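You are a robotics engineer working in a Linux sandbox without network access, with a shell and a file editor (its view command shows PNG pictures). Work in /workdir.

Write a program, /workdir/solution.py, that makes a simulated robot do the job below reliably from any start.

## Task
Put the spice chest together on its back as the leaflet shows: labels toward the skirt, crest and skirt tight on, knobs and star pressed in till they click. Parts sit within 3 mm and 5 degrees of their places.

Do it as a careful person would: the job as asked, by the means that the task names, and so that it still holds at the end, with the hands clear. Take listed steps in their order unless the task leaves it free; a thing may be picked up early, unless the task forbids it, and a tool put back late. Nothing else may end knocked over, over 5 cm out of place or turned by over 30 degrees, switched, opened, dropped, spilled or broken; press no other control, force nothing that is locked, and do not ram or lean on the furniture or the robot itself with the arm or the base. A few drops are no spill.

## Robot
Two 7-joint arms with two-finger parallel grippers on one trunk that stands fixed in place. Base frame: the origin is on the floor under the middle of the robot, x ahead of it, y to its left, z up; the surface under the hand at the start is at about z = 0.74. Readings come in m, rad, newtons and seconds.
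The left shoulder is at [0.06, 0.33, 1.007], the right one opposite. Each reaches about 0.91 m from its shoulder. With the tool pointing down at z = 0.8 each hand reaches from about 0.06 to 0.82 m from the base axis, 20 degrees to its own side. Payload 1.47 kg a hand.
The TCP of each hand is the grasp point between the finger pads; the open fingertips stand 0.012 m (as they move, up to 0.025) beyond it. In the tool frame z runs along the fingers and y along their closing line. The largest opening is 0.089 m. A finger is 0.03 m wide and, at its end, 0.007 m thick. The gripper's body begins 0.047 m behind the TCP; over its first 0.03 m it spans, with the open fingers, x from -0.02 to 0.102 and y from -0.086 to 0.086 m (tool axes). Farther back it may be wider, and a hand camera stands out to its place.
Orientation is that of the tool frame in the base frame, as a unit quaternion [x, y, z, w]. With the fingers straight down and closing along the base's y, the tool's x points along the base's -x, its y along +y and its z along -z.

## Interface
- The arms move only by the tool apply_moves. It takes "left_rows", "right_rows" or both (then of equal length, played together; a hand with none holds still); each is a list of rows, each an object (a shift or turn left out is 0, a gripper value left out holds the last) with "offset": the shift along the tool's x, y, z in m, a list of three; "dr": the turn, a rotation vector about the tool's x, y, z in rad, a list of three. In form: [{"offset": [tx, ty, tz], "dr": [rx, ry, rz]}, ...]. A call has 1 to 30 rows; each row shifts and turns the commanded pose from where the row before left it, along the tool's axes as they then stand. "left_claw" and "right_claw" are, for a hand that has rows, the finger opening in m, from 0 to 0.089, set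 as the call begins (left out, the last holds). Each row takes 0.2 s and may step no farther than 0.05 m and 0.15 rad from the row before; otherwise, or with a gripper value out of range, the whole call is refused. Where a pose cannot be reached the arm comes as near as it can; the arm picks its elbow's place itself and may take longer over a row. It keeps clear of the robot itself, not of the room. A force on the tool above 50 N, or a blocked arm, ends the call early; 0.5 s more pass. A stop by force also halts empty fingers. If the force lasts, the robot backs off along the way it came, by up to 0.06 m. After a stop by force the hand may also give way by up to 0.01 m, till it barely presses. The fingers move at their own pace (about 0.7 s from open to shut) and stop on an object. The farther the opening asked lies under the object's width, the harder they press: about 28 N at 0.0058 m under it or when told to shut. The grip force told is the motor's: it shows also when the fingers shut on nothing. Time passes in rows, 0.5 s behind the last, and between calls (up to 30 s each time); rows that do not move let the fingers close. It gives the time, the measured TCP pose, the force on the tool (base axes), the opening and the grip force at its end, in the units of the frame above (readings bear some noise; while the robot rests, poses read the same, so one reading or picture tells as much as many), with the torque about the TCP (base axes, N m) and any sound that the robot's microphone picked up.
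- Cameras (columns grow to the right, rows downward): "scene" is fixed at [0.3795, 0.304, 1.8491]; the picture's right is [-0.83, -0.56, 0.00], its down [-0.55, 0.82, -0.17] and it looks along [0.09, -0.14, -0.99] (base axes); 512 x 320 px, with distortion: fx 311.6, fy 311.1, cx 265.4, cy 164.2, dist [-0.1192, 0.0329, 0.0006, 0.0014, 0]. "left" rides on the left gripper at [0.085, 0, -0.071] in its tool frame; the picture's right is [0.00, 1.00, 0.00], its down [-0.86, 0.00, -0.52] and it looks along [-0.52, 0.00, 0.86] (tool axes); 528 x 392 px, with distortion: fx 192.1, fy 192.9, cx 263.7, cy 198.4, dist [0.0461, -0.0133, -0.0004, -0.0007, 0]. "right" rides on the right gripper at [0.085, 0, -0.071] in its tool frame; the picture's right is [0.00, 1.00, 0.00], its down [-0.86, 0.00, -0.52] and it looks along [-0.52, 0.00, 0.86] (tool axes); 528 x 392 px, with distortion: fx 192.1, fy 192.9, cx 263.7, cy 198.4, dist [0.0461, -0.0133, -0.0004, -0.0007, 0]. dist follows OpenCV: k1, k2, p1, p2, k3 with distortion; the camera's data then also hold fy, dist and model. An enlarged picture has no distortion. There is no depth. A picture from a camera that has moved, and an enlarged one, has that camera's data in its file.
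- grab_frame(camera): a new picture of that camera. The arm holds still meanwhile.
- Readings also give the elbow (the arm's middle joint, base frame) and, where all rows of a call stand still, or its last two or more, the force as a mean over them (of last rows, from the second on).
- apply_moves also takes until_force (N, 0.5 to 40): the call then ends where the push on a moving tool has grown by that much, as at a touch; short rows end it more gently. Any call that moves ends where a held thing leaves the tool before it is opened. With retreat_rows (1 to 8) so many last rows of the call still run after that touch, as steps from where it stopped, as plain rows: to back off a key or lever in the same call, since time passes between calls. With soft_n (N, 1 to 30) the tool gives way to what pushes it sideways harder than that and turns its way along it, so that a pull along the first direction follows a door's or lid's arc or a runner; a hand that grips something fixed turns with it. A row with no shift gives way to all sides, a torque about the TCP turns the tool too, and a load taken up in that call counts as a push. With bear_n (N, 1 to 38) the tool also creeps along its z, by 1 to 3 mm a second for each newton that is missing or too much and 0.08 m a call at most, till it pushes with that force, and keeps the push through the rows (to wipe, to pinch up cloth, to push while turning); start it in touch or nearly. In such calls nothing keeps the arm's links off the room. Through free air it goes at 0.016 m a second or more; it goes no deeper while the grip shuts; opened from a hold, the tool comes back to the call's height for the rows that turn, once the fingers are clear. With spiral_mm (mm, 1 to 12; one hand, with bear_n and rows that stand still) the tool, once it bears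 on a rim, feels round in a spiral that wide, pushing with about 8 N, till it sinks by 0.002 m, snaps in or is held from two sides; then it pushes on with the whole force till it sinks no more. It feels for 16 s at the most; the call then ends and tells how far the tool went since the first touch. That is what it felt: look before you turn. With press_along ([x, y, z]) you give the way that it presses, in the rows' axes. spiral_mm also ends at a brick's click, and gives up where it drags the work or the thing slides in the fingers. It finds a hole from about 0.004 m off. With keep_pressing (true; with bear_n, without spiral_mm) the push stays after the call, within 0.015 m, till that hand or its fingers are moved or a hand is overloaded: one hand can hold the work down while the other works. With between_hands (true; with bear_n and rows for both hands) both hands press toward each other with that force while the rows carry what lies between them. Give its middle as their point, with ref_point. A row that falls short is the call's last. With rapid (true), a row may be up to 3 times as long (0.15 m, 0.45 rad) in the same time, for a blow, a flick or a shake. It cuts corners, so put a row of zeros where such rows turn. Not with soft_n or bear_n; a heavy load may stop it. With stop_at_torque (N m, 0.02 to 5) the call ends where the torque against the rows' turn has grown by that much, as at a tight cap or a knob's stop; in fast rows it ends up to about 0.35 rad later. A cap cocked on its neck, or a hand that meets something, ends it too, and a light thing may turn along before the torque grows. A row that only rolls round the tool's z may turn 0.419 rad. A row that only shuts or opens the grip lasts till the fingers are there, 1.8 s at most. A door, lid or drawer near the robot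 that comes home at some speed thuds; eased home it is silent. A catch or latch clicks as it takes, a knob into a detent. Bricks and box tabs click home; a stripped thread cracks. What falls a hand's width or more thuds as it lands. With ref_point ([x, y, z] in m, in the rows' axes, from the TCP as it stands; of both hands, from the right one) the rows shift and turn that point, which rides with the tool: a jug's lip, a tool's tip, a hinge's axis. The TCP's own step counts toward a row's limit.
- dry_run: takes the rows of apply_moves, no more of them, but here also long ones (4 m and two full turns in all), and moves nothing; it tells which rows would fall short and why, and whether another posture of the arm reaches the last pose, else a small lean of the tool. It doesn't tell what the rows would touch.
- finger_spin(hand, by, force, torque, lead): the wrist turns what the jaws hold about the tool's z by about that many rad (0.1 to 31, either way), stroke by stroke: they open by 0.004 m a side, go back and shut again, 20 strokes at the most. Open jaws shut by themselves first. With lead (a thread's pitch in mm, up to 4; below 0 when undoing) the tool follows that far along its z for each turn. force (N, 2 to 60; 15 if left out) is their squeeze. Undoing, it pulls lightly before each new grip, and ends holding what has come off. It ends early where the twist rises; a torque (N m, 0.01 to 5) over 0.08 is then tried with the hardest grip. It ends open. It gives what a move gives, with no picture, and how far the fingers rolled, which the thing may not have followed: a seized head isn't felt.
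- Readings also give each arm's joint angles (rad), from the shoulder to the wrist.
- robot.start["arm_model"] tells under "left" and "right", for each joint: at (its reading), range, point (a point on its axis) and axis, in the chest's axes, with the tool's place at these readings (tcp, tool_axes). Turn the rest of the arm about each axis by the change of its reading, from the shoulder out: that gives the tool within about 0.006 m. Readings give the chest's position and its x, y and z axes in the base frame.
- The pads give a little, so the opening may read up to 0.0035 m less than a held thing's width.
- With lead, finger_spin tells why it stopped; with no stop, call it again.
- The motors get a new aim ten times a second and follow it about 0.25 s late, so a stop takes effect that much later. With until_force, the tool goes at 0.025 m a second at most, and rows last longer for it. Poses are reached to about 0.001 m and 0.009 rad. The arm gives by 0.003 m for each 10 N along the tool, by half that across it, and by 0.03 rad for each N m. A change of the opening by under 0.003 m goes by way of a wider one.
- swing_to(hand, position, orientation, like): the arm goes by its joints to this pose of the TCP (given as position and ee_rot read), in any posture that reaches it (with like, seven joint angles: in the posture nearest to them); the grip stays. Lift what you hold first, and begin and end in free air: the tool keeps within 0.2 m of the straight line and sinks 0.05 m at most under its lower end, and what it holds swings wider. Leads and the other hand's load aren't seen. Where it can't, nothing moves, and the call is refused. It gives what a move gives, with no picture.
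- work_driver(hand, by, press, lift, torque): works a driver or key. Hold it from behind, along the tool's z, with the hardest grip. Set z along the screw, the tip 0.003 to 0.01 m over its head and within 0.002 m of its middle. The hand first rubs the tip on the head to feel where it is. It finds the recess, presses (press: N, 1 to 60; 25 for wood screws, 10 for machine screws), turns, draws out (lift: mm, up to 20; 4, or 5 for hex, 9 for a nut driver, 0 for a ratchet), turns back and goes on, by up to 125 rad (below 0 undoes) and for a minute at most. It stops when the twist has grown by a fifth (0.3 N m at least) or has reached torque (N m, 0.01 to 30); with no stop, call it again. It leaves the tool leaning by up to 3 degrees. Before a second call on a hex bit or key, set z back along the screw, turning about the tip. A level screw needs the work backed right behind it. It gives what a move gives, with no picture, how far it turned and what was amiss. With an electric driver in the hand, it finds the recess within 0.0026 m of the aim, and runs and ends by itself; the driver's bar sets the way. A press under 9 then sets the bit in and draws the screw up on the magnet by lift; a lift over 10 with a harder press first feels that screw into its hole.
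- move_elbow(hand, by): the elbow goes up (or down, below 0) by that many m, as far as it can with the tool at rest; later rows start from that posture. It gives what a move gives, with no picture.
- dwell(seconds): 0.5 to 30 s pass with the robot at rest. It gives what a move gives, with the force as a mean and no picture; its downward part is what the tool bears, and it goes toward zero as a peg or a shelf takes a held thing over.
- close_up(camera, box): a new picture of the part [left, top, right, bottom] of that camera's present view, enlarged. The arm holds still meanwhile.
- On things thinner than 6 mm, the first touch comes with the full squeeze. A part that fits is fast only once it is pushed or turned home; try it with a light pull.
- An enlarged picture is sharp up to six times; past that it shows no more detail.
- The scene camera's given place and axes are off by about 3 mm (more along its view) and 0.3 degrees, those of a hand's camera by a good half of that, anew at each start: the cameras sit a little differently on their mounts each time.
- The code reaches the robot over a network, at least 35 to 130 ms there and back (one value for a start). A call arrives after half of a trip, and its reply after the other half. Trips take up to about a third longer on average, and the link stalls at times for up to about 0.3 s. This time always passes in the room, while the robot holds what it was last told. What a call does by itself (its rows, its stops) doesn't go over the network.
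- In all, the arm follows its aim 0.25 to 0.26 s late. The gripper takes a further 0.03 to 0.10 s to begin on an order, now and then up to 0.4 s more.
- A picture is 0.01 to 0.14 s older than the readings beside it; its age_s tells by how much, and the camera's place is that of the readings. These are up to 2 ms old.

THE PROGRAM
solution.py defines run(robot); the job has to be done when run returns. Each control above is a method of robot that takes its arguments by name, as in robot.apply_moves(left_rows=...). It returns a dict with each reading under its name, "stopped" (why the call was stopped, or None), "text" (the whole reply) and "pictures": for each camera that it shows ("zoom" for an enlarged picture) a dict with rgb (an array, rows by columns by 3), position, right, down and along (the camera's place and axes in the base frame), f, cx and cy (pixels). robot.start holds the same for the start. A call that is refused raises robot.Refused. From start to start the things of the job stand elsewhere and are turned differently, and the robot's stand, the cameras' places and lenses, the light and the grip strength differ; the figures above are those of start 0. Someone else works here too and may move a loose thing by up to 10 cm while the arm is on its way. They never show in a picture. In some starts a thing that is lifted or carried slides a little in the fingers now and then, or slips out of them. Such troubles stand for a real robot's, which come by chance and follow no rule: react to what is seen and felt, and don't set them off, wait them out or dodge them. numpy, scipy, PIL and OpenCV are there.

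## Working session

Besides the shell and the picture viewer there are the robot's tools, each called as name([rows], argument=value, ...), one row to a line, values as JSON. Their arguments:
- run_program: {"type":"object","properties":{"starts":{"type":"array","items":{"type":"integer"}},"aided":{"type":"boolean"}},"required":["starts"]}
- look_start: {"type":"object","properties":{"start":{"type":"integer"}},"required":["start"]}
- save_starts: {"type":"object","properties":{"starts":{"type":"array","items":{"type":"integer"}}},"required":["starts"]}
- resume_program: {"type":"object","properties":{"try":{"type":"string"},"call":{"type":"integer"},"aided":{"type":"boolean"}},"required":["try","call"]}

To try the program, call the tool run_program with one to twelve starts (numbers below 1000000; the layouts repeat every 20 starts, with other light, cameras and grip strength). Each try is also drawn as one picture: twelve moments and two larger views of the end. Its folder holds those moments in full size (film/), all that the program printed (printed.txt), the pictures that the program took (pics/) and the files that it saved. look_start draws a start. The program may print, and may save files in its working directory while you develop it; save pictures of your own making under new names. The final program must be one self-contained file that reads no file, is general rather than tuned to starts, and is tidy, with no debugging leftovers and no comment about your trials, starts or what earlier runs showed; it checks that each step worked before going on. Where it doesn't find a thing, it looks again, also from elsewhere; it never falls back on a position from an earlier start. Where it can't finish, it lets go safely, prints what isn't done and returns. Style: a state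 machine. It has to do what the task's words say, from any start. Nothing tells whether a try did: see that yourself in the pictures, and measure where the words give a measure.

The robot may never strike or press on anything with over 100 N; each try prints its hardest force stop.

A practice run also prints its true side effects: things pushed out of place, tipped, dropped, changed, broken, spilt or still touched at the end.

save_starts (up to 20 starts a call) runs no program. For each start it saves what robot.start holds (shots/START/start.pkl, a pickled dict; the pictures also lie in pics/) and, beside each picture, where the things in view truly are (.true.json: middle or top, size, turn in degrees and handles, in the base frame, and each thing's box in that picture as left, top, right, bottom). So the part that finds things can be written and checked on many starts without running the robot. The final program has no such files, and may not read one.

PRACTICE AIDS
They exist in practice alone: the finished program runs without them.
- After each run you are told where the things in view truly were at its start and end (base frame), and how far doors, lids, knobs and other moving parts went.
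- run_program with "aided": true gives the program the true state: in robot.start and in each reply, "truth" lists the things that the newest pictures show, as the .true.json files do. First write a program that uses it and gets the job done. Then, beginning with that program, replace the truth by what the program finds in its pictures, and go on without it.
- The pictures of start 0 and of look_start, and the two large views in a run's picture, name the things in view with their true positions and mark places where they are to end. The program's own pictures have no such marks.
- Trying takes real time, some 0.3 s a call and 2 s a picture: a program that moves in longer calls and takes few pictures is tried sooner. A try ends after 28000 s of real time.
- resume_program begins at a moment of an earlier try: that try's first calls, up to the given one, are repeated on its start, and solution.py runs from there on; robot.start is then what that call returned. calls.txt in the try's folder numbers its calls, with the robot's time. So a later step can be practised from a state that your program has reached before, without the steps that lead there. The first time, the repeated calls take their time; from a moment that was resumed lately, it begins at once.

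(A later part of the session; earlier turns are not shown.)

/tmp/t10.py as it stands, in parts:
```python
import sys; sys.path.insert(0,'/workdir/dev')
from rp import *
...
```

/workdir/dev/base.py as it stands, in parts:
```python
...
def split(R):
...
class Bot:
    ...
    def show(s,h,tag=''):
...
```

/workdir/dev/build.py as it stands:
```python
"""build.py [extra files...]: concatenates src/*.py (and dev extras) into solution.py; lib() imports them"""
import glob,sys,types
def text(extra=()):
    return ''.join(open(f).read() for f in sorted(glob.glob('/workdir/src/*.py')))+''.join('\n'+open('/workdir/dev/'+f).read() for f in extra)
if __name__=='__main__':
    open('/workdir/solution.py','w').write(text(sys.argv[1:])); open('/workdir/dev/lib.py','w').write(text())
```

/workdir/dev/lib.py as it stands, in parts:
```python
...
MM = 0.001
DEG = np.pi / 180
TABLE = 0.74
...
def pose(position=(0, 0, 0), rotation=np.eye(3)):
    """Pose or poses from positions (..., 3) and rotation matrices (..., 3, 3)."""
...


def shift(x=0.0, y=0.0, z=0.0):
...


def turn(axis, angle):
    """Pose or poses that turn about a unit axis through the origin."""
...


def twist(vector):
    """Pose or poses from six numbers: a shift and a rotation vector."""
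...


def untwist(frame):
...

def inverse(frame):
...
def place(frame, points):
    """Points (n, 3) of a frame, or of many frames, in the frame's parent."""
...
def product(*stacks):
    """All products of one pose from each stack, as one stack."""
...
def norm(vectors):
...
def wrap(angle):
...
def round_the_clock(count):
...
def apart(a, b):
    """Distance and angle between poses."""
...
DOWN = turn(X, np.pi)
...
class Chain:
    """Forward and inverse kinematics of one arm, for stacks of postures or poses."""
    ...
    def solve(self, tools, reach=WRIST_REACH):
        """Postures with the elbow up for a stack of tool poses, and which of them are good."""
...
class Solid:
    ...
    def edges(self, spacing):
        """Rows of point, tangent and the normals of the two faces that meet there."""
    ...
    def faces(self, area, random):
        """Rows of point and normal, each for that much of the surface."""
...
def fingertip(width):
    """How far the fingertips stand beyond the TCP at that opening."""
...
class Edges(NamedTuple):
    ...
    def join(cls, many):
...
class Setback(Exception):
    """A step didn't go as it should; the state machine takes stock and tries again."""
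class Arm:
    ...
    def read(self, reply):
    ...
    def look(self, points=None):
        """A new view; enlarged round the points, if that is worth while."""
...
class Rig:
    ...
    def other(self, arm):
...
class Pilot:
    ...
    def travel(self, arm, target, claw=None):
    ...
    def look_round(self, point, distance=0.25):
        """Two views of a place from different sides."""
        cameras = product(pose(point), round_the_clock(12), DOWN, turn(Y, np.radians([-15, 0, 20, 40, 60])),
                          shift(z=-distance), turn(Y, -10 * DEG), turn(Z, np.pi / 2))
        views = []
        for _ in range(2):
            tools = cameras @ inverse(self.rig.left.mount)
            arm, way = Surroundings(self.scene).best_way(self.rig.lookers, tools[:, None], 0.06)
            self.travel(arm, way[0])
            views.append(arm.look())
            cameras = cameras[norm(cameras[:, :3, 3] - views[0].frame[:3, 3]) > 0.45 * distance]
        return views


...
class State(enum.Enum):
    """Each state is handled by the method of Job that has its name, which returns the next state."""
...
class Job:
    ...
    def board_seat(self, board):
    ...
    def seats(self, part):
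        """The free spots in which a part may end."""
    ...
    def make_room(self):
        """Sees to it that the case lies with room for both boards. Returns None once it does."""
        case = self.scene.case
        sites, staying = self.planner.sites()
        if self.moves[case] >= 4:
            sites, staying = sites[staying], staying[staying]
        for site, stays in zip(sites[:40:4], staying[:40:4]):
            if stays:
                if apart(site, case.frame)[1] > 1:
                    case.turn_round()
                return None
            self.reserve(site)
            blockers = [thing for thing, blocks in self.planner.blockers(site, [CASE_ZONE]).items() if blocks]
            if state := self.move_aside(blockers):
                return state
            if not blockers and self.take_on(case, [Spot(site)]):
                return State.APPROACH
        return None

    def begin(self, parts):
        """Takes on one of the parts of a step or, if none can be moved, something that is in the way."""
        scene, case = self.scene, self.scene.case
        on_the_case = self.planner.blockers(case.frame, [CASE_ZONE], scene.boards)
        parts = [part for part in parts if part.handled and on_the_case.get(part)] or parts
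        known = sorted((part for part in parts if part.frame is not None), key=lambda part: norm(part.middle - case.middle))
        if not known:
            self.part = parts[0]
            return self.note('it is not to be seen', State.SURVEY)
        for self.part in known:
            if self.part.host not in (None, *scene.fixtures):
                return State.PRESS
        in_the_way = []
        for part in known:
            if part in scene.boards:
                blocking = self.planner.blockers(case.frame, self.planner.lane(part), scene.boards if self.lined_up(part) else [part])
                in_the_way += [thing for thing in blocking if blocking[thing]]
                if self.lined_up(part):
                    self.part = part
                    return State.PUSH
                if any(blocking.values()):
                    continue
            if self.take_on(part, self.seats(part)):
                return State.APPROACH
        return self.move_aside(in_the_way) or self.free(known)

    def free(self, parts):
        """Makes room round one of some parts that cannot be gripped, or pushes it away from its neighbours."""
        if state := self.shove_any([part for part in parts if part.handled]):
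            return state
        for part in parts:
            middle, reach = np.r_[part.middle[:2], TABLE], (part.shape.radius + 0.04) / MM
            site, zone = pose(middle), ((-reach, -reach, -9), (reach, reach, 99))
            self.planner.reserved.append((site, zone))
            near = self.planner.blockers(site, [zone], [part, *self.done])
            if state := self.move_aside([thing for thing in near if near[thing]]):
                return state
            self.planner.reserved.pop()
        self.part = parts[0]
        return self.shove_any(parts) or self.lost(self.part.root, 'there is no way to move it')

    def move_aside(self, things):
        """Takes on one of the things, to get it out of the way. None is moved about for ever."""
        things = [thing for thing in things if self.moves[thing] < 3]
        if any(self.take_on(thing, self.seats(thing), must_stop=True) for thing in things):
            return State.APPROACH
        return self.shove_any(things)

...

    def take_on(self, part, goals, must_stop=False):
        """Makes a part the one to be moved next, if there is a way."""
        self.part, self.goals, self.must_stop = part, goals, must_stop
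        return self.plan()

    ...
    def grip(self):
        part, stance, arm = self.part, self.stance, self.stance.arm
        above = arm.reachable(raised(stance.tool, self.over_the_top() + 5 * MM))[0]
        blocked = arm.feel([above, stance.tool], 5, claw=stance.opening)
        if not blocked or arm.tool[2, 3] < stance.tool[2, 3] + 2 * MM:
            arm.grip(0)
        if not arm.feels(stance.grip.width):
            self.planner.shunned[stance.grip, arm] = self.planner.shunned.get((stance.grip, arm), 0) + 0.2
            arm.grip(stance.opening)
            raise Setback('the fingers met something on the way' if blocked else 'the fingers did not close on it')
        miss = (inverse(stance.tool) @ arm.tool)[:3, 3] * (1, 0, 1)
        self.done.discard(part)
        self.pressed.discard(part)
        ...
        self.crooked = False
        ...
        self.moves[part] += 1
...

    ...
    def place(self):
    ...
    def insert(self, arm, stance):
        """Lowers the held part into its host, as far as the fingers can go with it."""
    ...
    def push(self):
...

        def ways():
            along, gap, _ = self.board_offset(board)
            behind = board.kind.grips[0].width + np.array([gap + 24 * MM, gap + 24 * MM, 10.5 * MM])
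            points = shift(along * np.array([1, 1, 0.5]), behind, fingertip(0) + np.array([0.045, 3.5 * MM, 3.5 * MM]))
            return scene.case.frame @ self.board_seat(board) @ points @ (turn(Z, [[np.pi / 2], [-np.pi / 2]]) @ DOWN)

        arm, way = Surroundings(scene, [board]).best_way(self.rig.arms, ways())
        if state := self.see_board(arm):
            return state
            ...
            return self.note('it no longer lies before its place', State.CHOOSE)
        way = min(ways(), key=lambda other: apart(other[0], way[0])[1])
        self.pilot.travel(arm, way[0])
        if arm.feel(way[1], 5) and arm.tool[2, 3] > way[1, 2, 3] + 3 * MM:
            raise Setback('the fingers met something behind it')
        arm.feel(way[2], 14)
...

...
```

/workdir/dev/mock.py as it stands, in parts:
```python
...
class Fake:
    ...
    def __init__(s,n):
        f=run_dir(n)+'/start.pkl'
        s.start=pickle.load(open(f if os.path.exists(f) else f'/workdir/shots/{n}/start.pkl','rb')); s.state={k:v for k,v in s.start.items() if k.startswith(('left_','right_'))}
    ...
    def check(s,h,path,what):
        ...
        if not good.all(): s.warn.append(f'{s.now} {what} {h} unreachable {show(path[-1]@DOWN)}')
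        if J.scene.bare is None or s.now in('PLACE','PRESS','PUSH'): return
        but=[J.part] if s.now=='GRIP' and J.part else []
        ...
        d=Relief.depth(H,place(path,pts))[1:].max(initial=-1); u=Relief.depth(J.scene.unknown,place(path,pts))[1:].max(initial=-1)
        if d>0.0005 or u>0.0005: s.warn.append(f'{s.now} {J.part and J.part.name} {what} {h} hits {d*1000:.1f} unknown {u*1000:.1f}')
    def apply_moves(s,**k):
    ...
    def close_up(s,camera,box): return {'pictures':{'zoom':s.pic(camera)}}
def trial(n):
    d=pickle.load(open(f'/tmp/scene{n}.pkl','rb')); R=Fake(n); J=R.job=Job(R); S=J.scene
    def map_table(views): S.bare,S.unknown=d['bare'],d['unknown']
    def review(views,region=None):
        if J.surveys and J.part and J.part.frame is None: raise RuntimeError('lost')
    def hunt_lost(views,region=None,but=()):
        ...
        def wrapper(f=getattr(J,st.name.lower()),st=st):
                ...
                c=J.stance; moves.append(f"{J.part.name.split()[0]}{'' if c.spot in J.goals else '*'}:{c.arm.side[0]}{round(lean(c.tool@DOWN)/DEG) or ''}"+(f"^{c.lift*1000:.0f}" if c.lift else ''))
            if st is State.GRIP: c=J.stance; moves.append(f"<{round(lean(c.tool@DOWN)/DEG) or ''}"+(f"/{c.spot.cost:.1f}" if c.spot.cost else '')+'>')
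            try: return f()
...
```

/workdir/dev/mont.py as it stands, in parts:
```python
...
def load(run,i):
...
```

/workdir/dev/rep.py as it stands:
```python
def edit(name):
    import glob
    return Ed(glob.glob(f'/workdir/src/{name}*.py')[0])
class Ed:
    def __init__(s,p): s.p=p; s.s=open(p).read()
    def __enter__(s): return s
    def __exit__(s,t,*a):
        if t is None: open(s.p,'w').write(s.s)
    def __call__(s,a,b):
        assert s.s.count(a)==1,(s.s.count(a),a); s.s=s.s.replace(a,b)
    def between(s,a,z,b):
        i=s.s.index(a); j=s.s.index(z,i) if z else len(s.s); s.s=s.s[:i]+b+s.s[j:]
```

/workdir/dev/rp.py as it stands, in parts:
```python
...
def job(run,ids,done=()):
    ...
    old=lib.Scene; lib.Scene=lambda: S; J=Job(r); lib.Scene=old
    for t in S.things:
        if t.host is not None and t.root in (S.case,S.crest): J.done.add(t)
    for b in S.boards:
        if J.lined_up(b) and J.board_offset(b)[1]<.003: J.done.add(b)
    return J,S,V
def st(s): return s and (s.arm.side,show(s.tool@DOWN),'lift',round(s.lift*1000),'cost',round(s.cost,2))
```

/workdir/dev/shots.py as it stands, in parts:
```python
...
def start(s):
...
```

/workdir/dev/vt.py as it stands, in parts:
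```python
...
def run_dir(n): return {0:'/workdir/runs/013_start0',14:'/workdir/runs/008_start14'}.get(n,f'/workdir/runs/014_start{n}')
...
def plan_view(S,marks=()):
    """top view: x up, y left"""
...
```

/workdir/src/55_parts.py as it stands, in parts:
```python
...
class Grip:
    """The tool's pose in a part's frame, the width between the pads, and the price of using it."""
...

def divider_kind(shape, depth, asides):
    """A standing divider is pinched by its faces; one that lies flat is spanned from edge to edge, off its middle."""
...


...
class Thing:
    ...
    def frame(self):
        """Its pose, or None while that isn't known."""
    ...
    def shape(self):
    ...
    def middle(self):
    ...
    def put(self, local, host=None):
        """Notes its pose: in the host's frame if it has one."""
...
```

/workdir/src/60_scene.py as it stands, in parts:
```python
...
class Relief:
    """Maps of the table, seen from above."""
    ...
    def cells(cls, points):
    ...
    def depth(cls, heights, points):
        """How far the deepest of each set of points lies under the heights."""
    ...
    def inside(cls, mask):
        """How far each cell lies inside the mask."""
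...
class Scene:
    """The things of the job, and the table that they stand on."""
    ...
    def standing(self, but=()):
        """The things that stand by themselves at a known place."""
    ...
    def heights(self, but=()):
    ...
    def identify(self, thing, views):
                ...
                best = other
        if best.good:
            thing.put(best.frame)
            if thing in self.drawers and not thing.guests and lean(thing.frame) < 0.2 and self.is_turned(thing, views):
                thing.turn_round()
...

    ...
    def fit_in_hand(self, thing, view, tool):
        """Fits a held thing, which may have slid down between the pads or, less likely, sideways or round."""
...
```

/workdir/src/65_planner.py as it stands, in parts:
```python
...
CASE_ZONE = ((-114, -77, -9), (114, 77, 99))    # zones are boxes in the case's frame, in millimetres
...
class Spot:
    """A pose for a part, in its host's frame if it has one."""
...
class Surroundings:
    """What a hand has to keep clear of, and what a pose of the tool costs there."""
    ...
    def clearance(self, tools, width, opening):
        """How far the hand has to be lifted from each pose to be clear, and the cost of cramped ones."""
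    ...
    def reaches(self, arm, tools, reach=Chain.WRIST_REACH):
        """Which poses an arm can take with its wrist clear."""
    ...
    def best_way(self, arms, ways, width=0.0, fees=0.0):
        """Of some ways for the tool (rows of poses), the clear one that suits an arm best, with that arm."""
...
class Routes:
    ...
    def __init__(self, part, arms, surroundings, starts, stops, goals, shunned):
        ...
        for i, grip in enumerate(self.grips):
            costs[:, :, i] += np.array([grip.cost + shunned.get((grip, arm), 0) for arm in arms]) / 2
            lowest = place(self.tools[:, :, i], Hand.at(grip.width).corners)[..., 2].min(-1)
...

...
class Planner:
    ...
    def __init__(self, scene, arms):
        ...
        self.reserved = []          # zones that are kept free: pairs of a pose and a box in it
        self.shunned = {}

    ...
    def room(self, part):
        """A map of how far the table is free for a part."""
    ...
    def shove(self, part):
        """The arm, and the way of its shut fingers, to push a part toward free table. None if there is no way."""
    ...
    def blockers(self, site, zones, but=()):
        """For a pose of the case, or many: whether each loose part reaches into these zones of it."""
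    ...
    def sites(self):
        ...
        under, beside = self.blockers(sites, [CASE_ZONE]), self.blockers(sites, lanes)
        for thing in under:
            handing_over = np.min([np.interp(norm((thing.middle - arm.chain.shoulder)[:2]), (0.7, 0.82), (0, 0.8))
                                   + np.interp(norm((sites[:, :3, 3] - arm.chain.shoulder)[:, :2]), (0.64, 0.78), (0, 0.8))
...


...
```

```bash
cd /workdir/dev && cat > /tmp/e3.py <<'E'
import sys; sys.path.insert(0,'/workdir/dev')
from rep import edit
with edit('60') as r:
    r('''            if best.good:
                break
        return best''','''            if best.good and aside == pitch == 0:
                break
        return best''')
with edit('70') as r:
    r.between('''        """Two views of a place from different sides."""''',None,'''        """Two views of a place from different sides, as far as a hand gets there."""
        cameras = product(pose(point), round_the_clock(12), DOWN, turn(Y, np.radians([-15, 0, 20, 40, 60])),
                          shift(z=-distance), turn(Y, -10 * DEG), turn(Z, np.pi / 2))
        views = []
        for _ in range(2):
            tools = cameras @ inverse(self.rig.left.mount)
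            try:
                arm, way = Surroundings(self.scene).best_way(self.rig.lookers, tools[:, None], 0.06)
            except Setback:
                break
            self.travel(arm, way[0])
            views.append(arm.look())
            cameras = cameras[norm(cameras[:, :3, 3] - views[0].frame[:3, 3]) > 0.45 * distance]
        return views or [self.rig.active.look()]
''')
with edit('80') as r:
    r('''            behind = board.kind.grips[0].width + np.array([gap + 24 * MM, gap + 24 * MM, 10.5 * MM])
            points = shift(along * np.array([1, 1, 0.5]), behind, fingertip(0) + np.array([0.045, 3.5 * MM, 3.5 * MM]))
            return scene.case.frame @ self.board_seat(board) @ points @ (turn(Z, [[np.pi / 2], [-np.pi / 2]]) @ DOWN)

        arm, way = Surroundings(scene, [board]).best_way(self.rig.arms, ways())
''','''            behind = board.kind.grips[0].width + np.array([gap + 8 * MM, gap + 8 * MM, -5.5 * MM])
            points = shift(along * np.array([1, 1, 0.5]), behind, fingertip(0) + np.array([0.045, 3.5 * MM, 3.5 * MM]))
            return scene.case.frame @ self.board_seat(board) @ points @ np.array([[push.tool] for push in PUSHES])

        fees = [push.cost + self.planner.shunned[push, board] for push in PUSHES]
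        arm, way = Surroundings(scene, [board]).best_way(self.rig.arms, ways(), fees=fees)
        chosen = apart(ways()[:, 0], way[0])[1].argmin()
''')
    r('''        way = min(ways(), key=lambda other: apart(other[0], way[0])[1])
''','''        way = ways()[chosen]
''')
    r('''            raise Setback('the fingers met something behind it')''','''            self.planner.shunned[PUSHES[chosen], board] += 1
            raise Setback('the hand met something behind it')''')
    r('''self.planner.shunned[stance.grip, arm] = self.planner.shunned.get((stance.grip, arm), 0) + 0.2''','''self.planner.shunned[stance.grip, arm] += 0.2''')
    r('''            if state := self.move_aside(blockers):
                return state
            if not blockers and self.take_on(case, [Spot(site)]):
                return State.APPROACH
''','''            if self.move_aside(blockers) or (not blockers and self.take_on(case, [Spot(site)])):
                return State.APPROACH
''')
    r('''        return self.move_aside(in_the_way) or self.free(known)''','''        return self.clear_away(in_the_way) or self.free(known)''')
    r('''            if state := self.move_aside([thing for thing in near if near[thing]]):''','''            if state := self.clear_away([thing for thing in near if near[thing]]):''')
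    r.between('''    def move_aside(self, things):''','''    def take_on(''','''    def clear_away(self, things):
        return State.APPROACH if self.move_aside(things) else self.shove_any(things)

    def move_aside(self, things):
        """Takes on one of the things, to get it out of the way. None is moved about for ever."""
        return any(self.take_on(thing, self.seats(thing), must_stop=True) for thing in things if self.moves[thing] < 3)

    def shove_any(self, things):
        for thing in things:
            self.shove = thing.host is None and self.moves[thing] < 6 and self.planner.shove(thing)
            if self.shove:
                self.part = thing
                return State.NUDGE
        return None

''')
with edit('65') as r:
    r('''        self.shunned = {}''','''        self.shunned = collections.Counter()    # fees for what has been tried in vain''')
    r('''shunned.get((grip, arm), 0)''','''shunned[grip, arm]''')
with edit('55') as r:
    r('''def divider_kind(''','''def fingertip_push(yaw, cost):
    """How shut fingertips, turned by so many degrees, stand behind a point that they push along -y."""
    return Grip(shift(y=16 * MM if yaw % 180 else 7 * MM) @ turn(Z, yaw * DEG) @ DOWN, 0, cost)


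PUSHES = [fingertip_push(yaw + half, cost) for half in (0, 180) for yaw, cost in ((90, 0), (80, 0.3), (100, 0.3), (0, 0.3))]


def divider_kind(''')
E
python /tmp/e3.py; cd ..; python dev/build.py; cd dev; cat > /tmp/t12.py <<'E'
import sys; sys.path.insert(0,'/workdir/dev')
from rp import *
J,S,V=job('023_start65',[65]); t=S.drawers[0]; t0=time.process_time()
f=S.fit_in_hand(t,V[0],V[0].tool); print(f.good,f.outline,f.colour,(untwist(inverse(t.frame)@f.frame)*1000).round(1),time.process_time()-t0)
J,S,V=job('023_start72',[48]); J.part=S.crest
bw=Surroundings.best_way
def g(self,arms,ways,width=0.,fees=0.):
    print([x.round(3).tolist() for x in (self.clearance(ways,0,0)[0].max(-1),self.clearance(ways,0,0)[1].mean(-1))],self.reaches(arms[0],ways[:,1]))
    a,w=bw(self,arms,ways,width,fees); print(a.side,show(w[1]@DOWN)); raise KeyError
Surroundings.best_way=g
try: J.push()
except KeyError: pass
E
python /tmp/t12.py; python /tmp/t10.py
```

```text
True 0.907743044655216 0.8496190085331548 [  0.1   4.8  -0.6  -3.    7.5 -14.3] 0.8108887720000001
[[0.0, 0.0, 0.0, 0.0, 0.0, 0.0, 0.0, 0.0], [1.451, 1.535, 1.535, 0.0, 0.0, 0.0, 0.0, 0.0]] [ True  True  True  True False False  True  True]
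left [705.0, 264.0, 767.5, -169.7, 0.0]Traceback (most recent call last):
  File "/tmp/t10.py", line 7, in <module>
    sur=Surroundings(S,[part]); R=Routes(part,P.arms,sur,P.starts(part),P.stops(part),J.seats(part),{})
                                  ~~~~~~^^^^^^^^^^^^^^^^^^^^^^^^^^^^^^^^^^^^^^^^^^^^^^^^^^^^^^^^^^^^^^^
  File "/workdir/dev/lib.py", line 1686, in __init__
    costs[:, :, i] += np.array([grip.cost + shunned[grip, arm] for arm in arms]) / 2
                                            ~~~~~~~^^^^^^^^^^^
KeyError: (Grip(tool=array([[ 1.00000000e+00,  0.00000000e+00,  0.00000000e+00,
         0.00000000e+00],
       [ 0.00000000e+00, -1.00000000e+00, -1.22464680e-16,
         2.00000000e-03],
       [ 0.00000000e+00,  1.22464680e-16, -1.00000000e+00,
         3.41089603e-02],
       [ 0.00000000e+00,  0.00000000e+00,  0.00000000e+00,
         1.00000000e+00]]), width=0.037899999999999996, cost=0.0), <lib.Arm object at 0x7f2b97320ec0>)
```

```bash
cd /workdir/dev && cat > /tmp/e4.py <<'E'
import sys; sys.path.insert(0,'/workdir/dev')
from rep import edit,Ed
with edit('55') as r:
    r('16 * MM if yaw % 180 else 7 * MM','16 * MM if yaw % 180 else 13 * MM')
with edit('65') as r:
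    r('''        for thing in under:
            handing_over''','''        moves = untwist(inverse(scene.case.frame) @ sites)
        moves[:, 3:] = np.outer(wrap(2 * moves[:, 5]) / 2, Z)
        passed = self.blockers(scene.case.frame @ twist(moves * np.array([0.25, 0.5, 0.75])[:, None, None]), [CASE_ZONE])
        costs += 0.7 * np.any([*passed.values()], (0, 1)) * ~staying     # it is better not carried over anything
        for thing in under:
            handing_over''')
with Ed('/workdir/dev/mock.py') as r:
    r("f=run_dir(n)+'/start.pkl'","n%=20; f=run_dir(n)+'/start.pkl'")
    r("d=pickle.load(open(f'/tmp/scene{n}.pkl','rb'));","d=layout(n);")
    r("def trial(n):",'''def layout(n):
    """n<20: a real layout; otherwise one drawn like them"""
    D=[pickle.load(open(f'/workdir/dev/scenes/{k}.pkl','rb')) for k in range(20)]; d=D[n%20]
    if n<20: return d
    g=np.random.default_rng(n); S=Scene(); F=d['frames']; S.rack.local,S.stand.local=F[1],F[2]; room=Relief.inside(d['bare'])
    for t in [S.crest,S.skirt,S.case,*S.drawers,*S.pegs]:
        i=S.things.index(t)
        for k in range(3000):
            e=D[g.integers(20)]['frames']; T=e[i]; p=place(T,t.shape.middle[None])[0]-e[1][:3,3]+F[1][:3,3]+g.normal(0,.015 if t in S.boards else .03,3); p[2]=TABLE
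            yaw=np.arctan2(T[1,0],T[0,0])+g.normal(0,.15)+np.pi*g.integers(2) if t in S.boards else g.uniform(0,6.3)
            rest=t.kind.rests[g.integers(len(t.kind.rests)) if g.random()<(.5 if t is S.star else .12 if t in S.knobs else 0) else 0]
            t.local=pose(p)@turn(Z,yaw)@pose(-place(rest,t.shape.middle[None])[0]*(1,1,0))@rest
            P=place(t.frame,np.r_[t.shape.edges[:,0],t.shape.faces[:,0]])
            if room[Relief.cells(P)].min()<.006: continue
            if all(norm(t.middle-u.middle)>t.shape.radius+u.shape.radius+.02 or norm(P[:,None,:2]-place(u.frame,np.r_[u.shape.edges[::2,0],u.shape.faces[:,0]])[:,:2]).min()>(.006 if u is S.stand else .02) and Relief.depth(S.heights([t]),P)<.001 for u in S.standing([t])): break
        else: return layout(n+20000)
    return {**d,'frames':[t.local for t in S.things]}
def trial(n):''')
    r("            if st is State.GRIP:","            if st is State.NUDGE: moves.append('NUDGE '+J.part.name)\n            if st is State.GRIP:")
    r("""        if J.surveys and J.part and J.part.frame is None: raise RuntimeError('lost')""","""        for t in S.things:
            if t.frame is None and t in LAST: t.put(LAST[t])
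    LAST={}; _lost=J.lost
    def lost(t,why): LAST[t]=t.frame; return _lost(t,why)
    J.lost=lost; J.adopt=lambda v: None; J.PATIENCE=3""")
    r("if J.scene.bare is None or s.now in('PLACE','PRESS','PUSH'): return","if J.scene.bare is None: return")
    r("if d>0.0005 or u>0.0005:","if d>0.0005 and s.now not in('PLACE','PRESS','PUSH','NUDGE') or u>0.0005:")
E
python /tmp/e4.py; cd ..; python dev/build.py; cd dev; (python mock.py 15,12,18,11,13 > /tmp/m1.txt 2>&1 & python mock.py 16,17,19,5,8 > /tmp/m2.txt 2>&1; wait); cat /tmp/m1.txt /tmp/m2.txt | cut -c1-330
```

```text
The spice chest is put together.
15 time 751 calls 343 pics 135 cpu {'CHOOSE': 10, 'APPROACH': 8, 'CARRY': 12, 'PLACE': 5}
   <15>long:l15 skirt*:l case:l short:l^22 <15>short:l15^24 skirt:l crest:l yellow:l^7 <15>blue:l15^11 red:l^20 brown:l^7 <30>cream:l30^26 <45>green*:l45 green:l^19 <18>star*:l18 <30>star:l60^5 knob:l knob:l knob:l knob:l <27>knob:l45^2 knob:l
   ! GRIP rows left unreachable [754.0, 582.5, 798.6, 89.8, 15.0]
   ! GRIP rows left unreachable [754.0, 582.5, 798.6, 89.8, 15.0]
   ! GRIP rows left unreachable [754.0, 582.5, 820.6, 89.8, 15.0]
   ! PLACE skirt rows left hits 1.5 unknown 1.5
   ! PLACE skirt rows left hits 1.5 unknown 1.5
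   ! PLACE case rows left hits 1.5 unknown 1.5
   ! ... 15
The spice chest is put together.
12 time 731 calls 328 pics 131 cpu {'CHOOSE': 4, 'APPROACH': 5, 'CARRY': 6, 'PLACE': 5}
   case:l long:l short:l^23 short:l^22 skirt:l knob*:l crest:l blue:l^8 <15>green:l15^11 yellow:l^7 <30>brown:l30^14 <45>cream:l45^22 <15>red:l15^23 star:l knob:l knob:l knob:l <27>knob:l45^2 knob:l <15>knob:l15
   ! PLACE case rows left hits 1.5 unknown 1.5
   ! PLACE case rows left hits 1.5 unknown 1.5
   ! PLACE skirt rows left hits 1.5 unknown 1.5
   ! PLACE skirt rows left hits 1.5 unknown 1.5
   ! PLACE crest rows left hits 1.5 unknown 1.5
   ! PLACE crest rows left hits 1.5 unknown 1.5
   ! ... 7
The spice chest is put together.
18 time 771 calls 343 pics 135 cpu {'CHOOSE': 5, 'APPROACH': 6, 'CARRY': 7, 'PLACE': 5}
   crest*:l case:l <16/1.1>long:l15 short:l^22 <15>short:l15^24 crest:l skirt:l <15>blue:l15^11 <30>green:l30^14 <30>brown:l30^26 <30>red:r30^14 <15>yellow*:r15 <15>yellow:l15^11 <45/0.6>cream*:r45 <15>cream:l15^23 star:l knob:l knob:l knob:l <15>knob:l15 <15>knob:l15 <45>knob:r45^4
   ! PLACE crest rows left hits 1.5 unknown 1.5
   ! PLACE crest rows left hits 1.5 unknown 1.5
   ! PLACE case rows left hits 1.5 unknown 1.5
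   ! PLACE case rows left hits 1.5 unknown 1.5
   ! GRIP rows left unreachable [800.1, 432.3, 797.6, 91.4, 15.8]
   ! GRIP rows left unreachable [800.1, 432.3, 797.6, 91.4, 15.8]
   ! ... 15
The spice chest is put together.
11 time 774 calls 358 pics 140 cpu {'CHOOSE': 14, 'APPROACH': 15, 'CARRY': 13, 'PLACE': 5}
   case:l <15>long:l15 short:l^23 <15>short:l15^24 brown*:l crest:l skirt:l green:l^7 <15>red:l15^11 brown:l^8 yellow:l^7 <30/0.6>cream:l30^26 <15>blue:l15^23 star:l knob:l knob:l knob:l knob:l <45>knob*:r45 knob:l <1>knob*:r2 <2>knob*:l63 <27>knob:l45^2
   ! PLACE case rows left hits 1.5 unknown 1.5
   ! PLACE case rows left hits 1.5 unknown 1.5
   ! GRIP rows left unreachable [753.4, 582.9, 798.4, 90.0, 15.0]
   ! GRIP rows left unreachable [753.4, 582.9, 798.4, 90.0, 15.0]
   ! GRIP rows left unreachable [753.4, 582.9, 820.4, 90.0, 15.0]
   ! PLACE brown drawer rows left hits 1.5 unknown 1.5
   ! ... 15
The spice chest is put together.
13 time 739 calls 328 pics 129 cpu {'CHOOSE': 5, 'APPROACH': 5, 'CARRY': 6, 'PLACE': 5, 'PUSH': 2}
   case:l long:l short:l^22 short:l^23 skirt:l blue*:l crest:l green:l^8 blue:l^8 brown:l^8 <15>yellow:r15^11 <45/0.8>red:r45^22 <30>cream:r30^26 </0.8>star:l knob:l knob:l knob:l <15>knob:l15 knob:l <15>knob:l15
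   ! PLACE case rows left hits 1.5 unknown 1.5
   ! PLACE case rows left hits 1.5 unknown 1.5
   ! PLACE skirt rows left hits 1.5 unknown 1.5
   ! PLACE skirt rows left hits 1.5 unknown 1.5
   ! PLACE blue drawer rows left hits 1.5 unknown 1.5
   ! PLACE blue drawer rows left hits 1.5 unknown 1.5
   ! ... 9
The spice chest is put together.
16 time 748 calls 339 pics 134 cpu {'CHOOSE': 4, 'APPROACH': 6, 'CARRY': 6, 'PLACE': 5}
   star*:l case:l <15>long:l15 short:l^23 short:l^23 crest:l skirt:l blue:l^8 <15>green:l15^11 <15>red:r15^11 <45>cream:r45^22 <15>brown*:r15 brown:l^20 <30>yellow:r30^26 star:l knob:l <15>knob:r15 knob:l <15>knob:l15 knob:l <30>knob:r30^3
   ! PLACE case rows left hits 1.5 unknown 1.5
   ! PLACE case rows left hits 1.5 unknown 1.5
   ! PLACE crest rows left hits 1.5 unknown 1.5
   ! PLACE crest rows left hits 1.5 unknown 1.5
   ! PLACE skirt rows left hits 1.5 unknown 1.5
   ! PLACE skirt rows left hits 1.5 unknown 1.5
   ! ... 8
The spice chest is put together.
17 time 764 calls 346 pics 132 cpu {'CHOOSE': 8, 'APPROACH': 10, 'CARRY': 12, 'PLACE': 5, 'PRESS': 2}
   case:l long:l short:l^23 short:l^23 crest:l blue*:l skirt:l green:l^8 blue:l^8 cream:r^7 brown:r^19 <15>red:r15^11 yellow:l^20 star:l knob:l knob:l knob:r <15>knob:r15 <2/0.4>knob*:l63 <27>knob:r45^2 <15>knob:r15
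   ! PLACE case rows left hits 1.5 unknown 1.5
   ! PLACE case rows left hits 1.5 unknown 1.5
   ! PLACE crest rows left hits 1.5 unknown 1.5
   ! PLACE crest rows left hits 1.5 unknown 1.5
   ! PLACE blue drawer rows left hits 1.5 unknown 1.5
   ! PLACE blue drawer rows left hits 1.5 unknown 1.5
   ! ... 10
The spice chest is put together.
19 time 785 calls 360 pics 138 cpu {'CHOOSE': 10, 'APPROACH': 12, 'CARRY': 15, 'PLACE': 6, 'PUSH': 2, 'PRESS': 2}
   case:l long:l short:l^22 short:l^22 skirt:l crest:l red:l^7 brown:l^8 <15>green*:r15 green:l^8 cream*:r cream:l^8 <15>blue*:r15 blue:l^20 <15>yellow:l15^23 star:l knob:l <15>knob:l15 <2>knob*:l63 <27>knob:l45^2 knob:l knob:l knob:l
   ! PLACE case rows left hits 1.5 unknown 1.5
   ! PLACE case rows left hits 1.5 unknown 1.5
   ! PLACE skirt rows left hits 1.5 unknown 1.5
   ! PLACE skirt rows left hits 1.5 unknown 1.5
   ! PLACE crest rows left hits 1.5 unknown 1.5
   ! PLACE crest rows left hits 1.5 unknown 1.5
   ! ... 14
The spice chest is put together.
5 time 723 calls 325 pics 131 cpu {'CHOOSE': 4, 'APPROACH': 5, 'CARRY': 6, 'PLACE': 5}
   star*:l case:l <15>long:l15 short:l^22 short:l^22 crest:l skirt:l blue:l^7 <15>green:l15^11 brown:l^7 <45/0.8>red:r45^10 <30>yellow:l30^14 <45/0.4>cream:r45^22 star:l knob:l knob:l <15>knob:l15 <15>knob:r15 <15>knob:l15 knob:l
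   ! PLACE case rows left hits 1.5 unknown 1.5
   ! PLACE case rows left hits 1.5 unknown 1.5
   ! PLACE crest rows left hits 1.5 unknown 1.5
   ! PLACE crest rows left hits 1.5 unknown 1.5
   ! PLACE skirt rows left hits 1.5 unknown 1.5
   ! PLACE skirt rows left hits 1.5 unknown 1.5
The spice chest is put together.
8 time 935 calls 425 pics 156 cpu {'CHOOSE': 22, 'APPROACH': 24, 'GRIP': 2, 'CARRY': 32, 'PLACE': 6, 'PUSH': 2, 'PRESS': 2}
   knob*:l <15>knob*:l15 case:l <16/1.0>long:l15 short:l^23 short:l^23 skirt*:l crest:l knob*:r skirt:l green:l^8 <15>brown:l15^23 <30>blue:r30^14 <15>red:r15^11 <15>cream*:r15 cream:l^8 yellow*:r yellow:l^20 <30>star:l30^4 knob:l <15>knob*:l28^0 <2>knob*:l63 <27>knob:l45^2 <15>knob:r15 <15>knob:l15 <15>knob:l15 <30>knob:r30^3
   ! PLACE case rows left hits 1.5 unknown 1.5
   ! PLACE case rows left hits 1.5 unknown 1.5
   ! GRIP rows left unreachable [800.6, 382.4, 797.6, 91.2, 15.6]
   ! GRIP rows left unreachable [800.6, 382.4, 797.6, 91.2, 15.6]
   ! GRIP rows left unreachable [798.9, 382.4, 819.5, 91.2, 15.6]
   ! PLACE skirt rows left hits 1.5 unknown 1.5
   ! ... 19
```

```bash
cd /workdir/dev && cat > /tmp/e5.py <<'E'
import sys; sys.path.insert(0,'/workdir/dev')
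from rep import edit,Ed
with Ed('/workdir/dev/mock.py') as r:
    r("or u>0.0005:","or u>0.003:")
    r("good=arm.chain.solve(path[-1:])[1]","good=arm.chain.solve(path[-1:],Chain.FULL_REACH+.001)[1]")
    r("for n in map(int,sys.argv[1].split(',')): trial(n)","for n in (range(*map(int,sys.argv[1].split(':'))) if ':' in sys.argv[1] else map(int,sys.argv[1].split(','))): trial(n); sys.stdout.flush()")
E
python /tmp/e5.py; cat > msum.py <<'E'
import sys,re
T=''.join(open(f).read() for f in sys.argv[1:]); L=T.split('\n'); pre=[]; n=ok=0; i=0
while i<len(L):
    if re.match(r'\d+ time',L[i]):
        j=i+2
        while j<len(L) and L[j].startswith('   !'): j+=1
        n+=1; good=any('put together' in p for p in pre); ok+=good; pre=[p for p in pre if 'put together' not in p and p.strip()]
        if pre or j>i+2 or L[i+1].count('*')>8: print(L[i].split()[0],'OK' if good else 'FAIL','stops',L[i+1].count('*'),[p[:70] for p in dict.fromkeys(pre)],[w[5:] for w in L[i+2:j][:2]])
        pre=[]; i=j
    else: pre.append(L[i]); i+=1
print(ok,'of',n)
E
(timeout 560 python mock.py 100:140:2 > /tmp/m1.txt 2>&1 & timeout 560 python mock.py 101:140:2 > /tmp/m2.txt 2>&1; wait); python msum.py /tmp/m1.txt /tmp/m2.txt
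```

```text
110 FAIL stops 0 ['star: it had to be pushed free', 'Not done: star, knob, knob, knob, knob, knob, knob'] []
122 OK stops 2 ['knob: it had to be pushed free', 'crest: no hand gets there'] []
101 FAIL stops 3 ['star: it had to be pushed free', 'Not done: star, knob, knob, knob, knob, knob, knob'] []
105 OK stops 6 ['crest: no hand gets there'] []
111 FAIL stops 2 ['green drawer: there is no way to move it', 'Not done: green drawer, star, knob, knob, knob, knob, knob, knob'] ['SEARCH green drawer rows right hits -66.3 unknown 171.0', 'SEARCH green drawer rows right hits -93.7 unknown 143.5']
113 FAIL stops 1 ['crest: no hand gets there', 'Not done: crest, red drawer, yellow drawer, green drawer, blue drawer,'] []
121 FAIL stops 1 ['cream drawer: there is no way to move it', 'Not done: cream drawer, star, knob, knob, knob, knob, knob, knob'] ['SEARCH cream drawer rows right hits -126.1 unknown 43.6', 'SEARCH cream drawer rows right hits -150.7 unknown 19.5']
129 OK stops 2 [] ['GRIP cream drawer rows right hits -56.0 unknown 23.9', 'GRIP cream drawer rows right hits -49.7 unknown 22.1']
23 of 28
```

```bash
cd /workdir/dev && cat > /tmp/t13.py <<'E'
import sys; sys.path.insert(0,'/workdir/dev'); a=sys.argv[1]; sys.argv=sys.argv[:1]
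from mock import *
ims=[]
for n in map(int,a.split(',')):
    bw=Surroundings.best_way
    def g(self,arms,ways,width=0.,fees=0.):
        try: return bw(self,arms,ways,width,fees)
        except Setback: print('  best_way fails in',sys._getframe(1).f_code.co_name,[x.side for x in arms],show(ways[0,-1]@DOWN),self.clearance(ways,0,0)[0].max(-1).round(3)[:8]); raise
    Surroundings.best_way=g
    J=trial(n); Surroundings.best_way=bw; S=J.scene; t=J.part
    print(t.name,t.frame is not None and show(t.frame))
    ims.append(plan_view(S,[J.focus[:2]]))
cv2.imwrite(f'/tmp/p{a[:3]}.png',np.hstack(ims)[...,::-1])
E
(python /tmp/t13.py 110,113,111 > /tmp/m1.txt 2>&1 & python /tmp/t13.py 101,105,121 > /tmp/m2.txt 2>&1; wait); cat /tmp/m1.txt /tmp/m2.txt | grep -v "^   !" | uniq | awk '!s[$0]++' | cut -c1-250; python -c "
import cv2,numpy as np; cv2.imwrite('/tmp/a.png',np.vstack([cv2.imread('/tmp/p110.png'),cv2.imread('/tmp/p101.png')]))"
```

```text
star: it had to be pushed free
Not done: star, knob, knob, knob, knob, knob, knob
110 time 471 calls 199 pics 77 cpu {'CHOOSE': 5, 'APPROACH': 3, 'CARRY': 3, 'PLACE': 3}
   case:l long:l short:l^22 short:l^22 crest:l skirt:l red:l^8 green:l^8 blue:l^8 brown:l^8 cream:l^8 yellow:l^20 NUDGE star NUDGE star NUDGE star NUDGE star
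star False
  best_way fails in see_board ['right'] [623.4, 95.6, 885.0, -165.0, 0.0] [0. 0. 0. 0. 0.]
crest: no hand gets there
Not done: crest, red drawer, yellow drawer, green drawer, blue drawer, cream drawer, brown drawer, star, knob, knob, knob, knob, knob, knob
113 time 285 calls 115 pics 48 cpu {'CHOOSE': 2, 'CARRY': 2}
   case:l long:l short:l^23 short:l^23 skirt:l blue*:l crest:l
crest [633.8, 56.9, 740.0, -165.0, 0.0]
  best_way fails in shove ['left', 'right'] [894.9, -11.2, 795.3, -123.4, 0.0] [0. 0. 0. 0. 0. 0. 0. 0.]
green drawer: there is no way to move it
Not done: green drawer, star, knob, knob, knob, knob, knob, knob
111 time 476 calls 204 pics 82 cpu {'CHOOSE': 8, 'APPROACH': 5, 'CARRY': 6, 'PLACE': 2}
   case:l <15>long:l15 short:l^23 <15>short:l15^24 skirt:l knob*:l crest:l blue:l^8 <15>red:l15^11 brown:l^8 <30>yellow:l30^26 <30>cream:l30^26 <30>knob*:r30^1
green drawer False
101 time 547 calls 232 pics 85 cpu {'CHOOSE': 6, 'APPROACH': 4, 'CARRY': 5, 'PLACE': 3}
   <15>long:l15 short:l^23 <15>short:l15^24 </0.2>crest:l blue*:l skirt:l <15>green:l15^11 blue:l^8 <30>brown:l30^14 <45>cream*:l45 cream:l^8 <30>red:r30^26 <30>yellow:l30^26 knob*:r NUDGE star NUDGE star NUDGE star NUDGE star
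  best_way fails in see_board ['right'] [582.2, 148.5, 885.0, 164.6, 0.0] [0. 0. 0. 0. 0.]
The spice chest is put together.
105 time 832 calls 380 pics 145 cpu {'CHOOSE': 24, 'APPROACH': 25, 'GRIP': 2, 'CARRY': 33, 'PLACE': 6, 'PUSH': 2, 'PRESS': 2}
   <15>long:l15 short:l^22 short:l^22 skirt:l knob*:l crest:l blue:l^1 <30>green:r30^14 <30>red:l30^14 <45>cream*:r45 cream:l^8 <15>yellow:l15^23 brown*:r <15>brown:l15^23 <15>star:r15^0 knob:l knob:l <2>knob*:r63 <27>knob:r45^2 <15>knob*:l28^0 <2>kn
knob [532.9, 208.2, 806.0, 74.6, 0.0]
  best_way fails in shove ['left', 'right'] [886.2, -38.1, 795.3, 159.6, 0.0] [0. 0. 0. 0. 0. 0. 0. 0.]
cream drawer: there is no way to move it
Not done: cream drawer, star, knob, knob, knob, knob, knob, knob
121 time 462 calls 187 pics 75 cpu {'CHOOSE': 7, 'APPROACH': 2, 'CARRY': 3, 'PLACE': 2}
   green*:l case:l <15>long:l15 short:l^23 short:l^23 crest:l skirt:l <15>blue:l15^11 green:l^8 <30>brown:l30^14 <30>red:l30^26 <15>yellow:l15^23
cream drawer False
```

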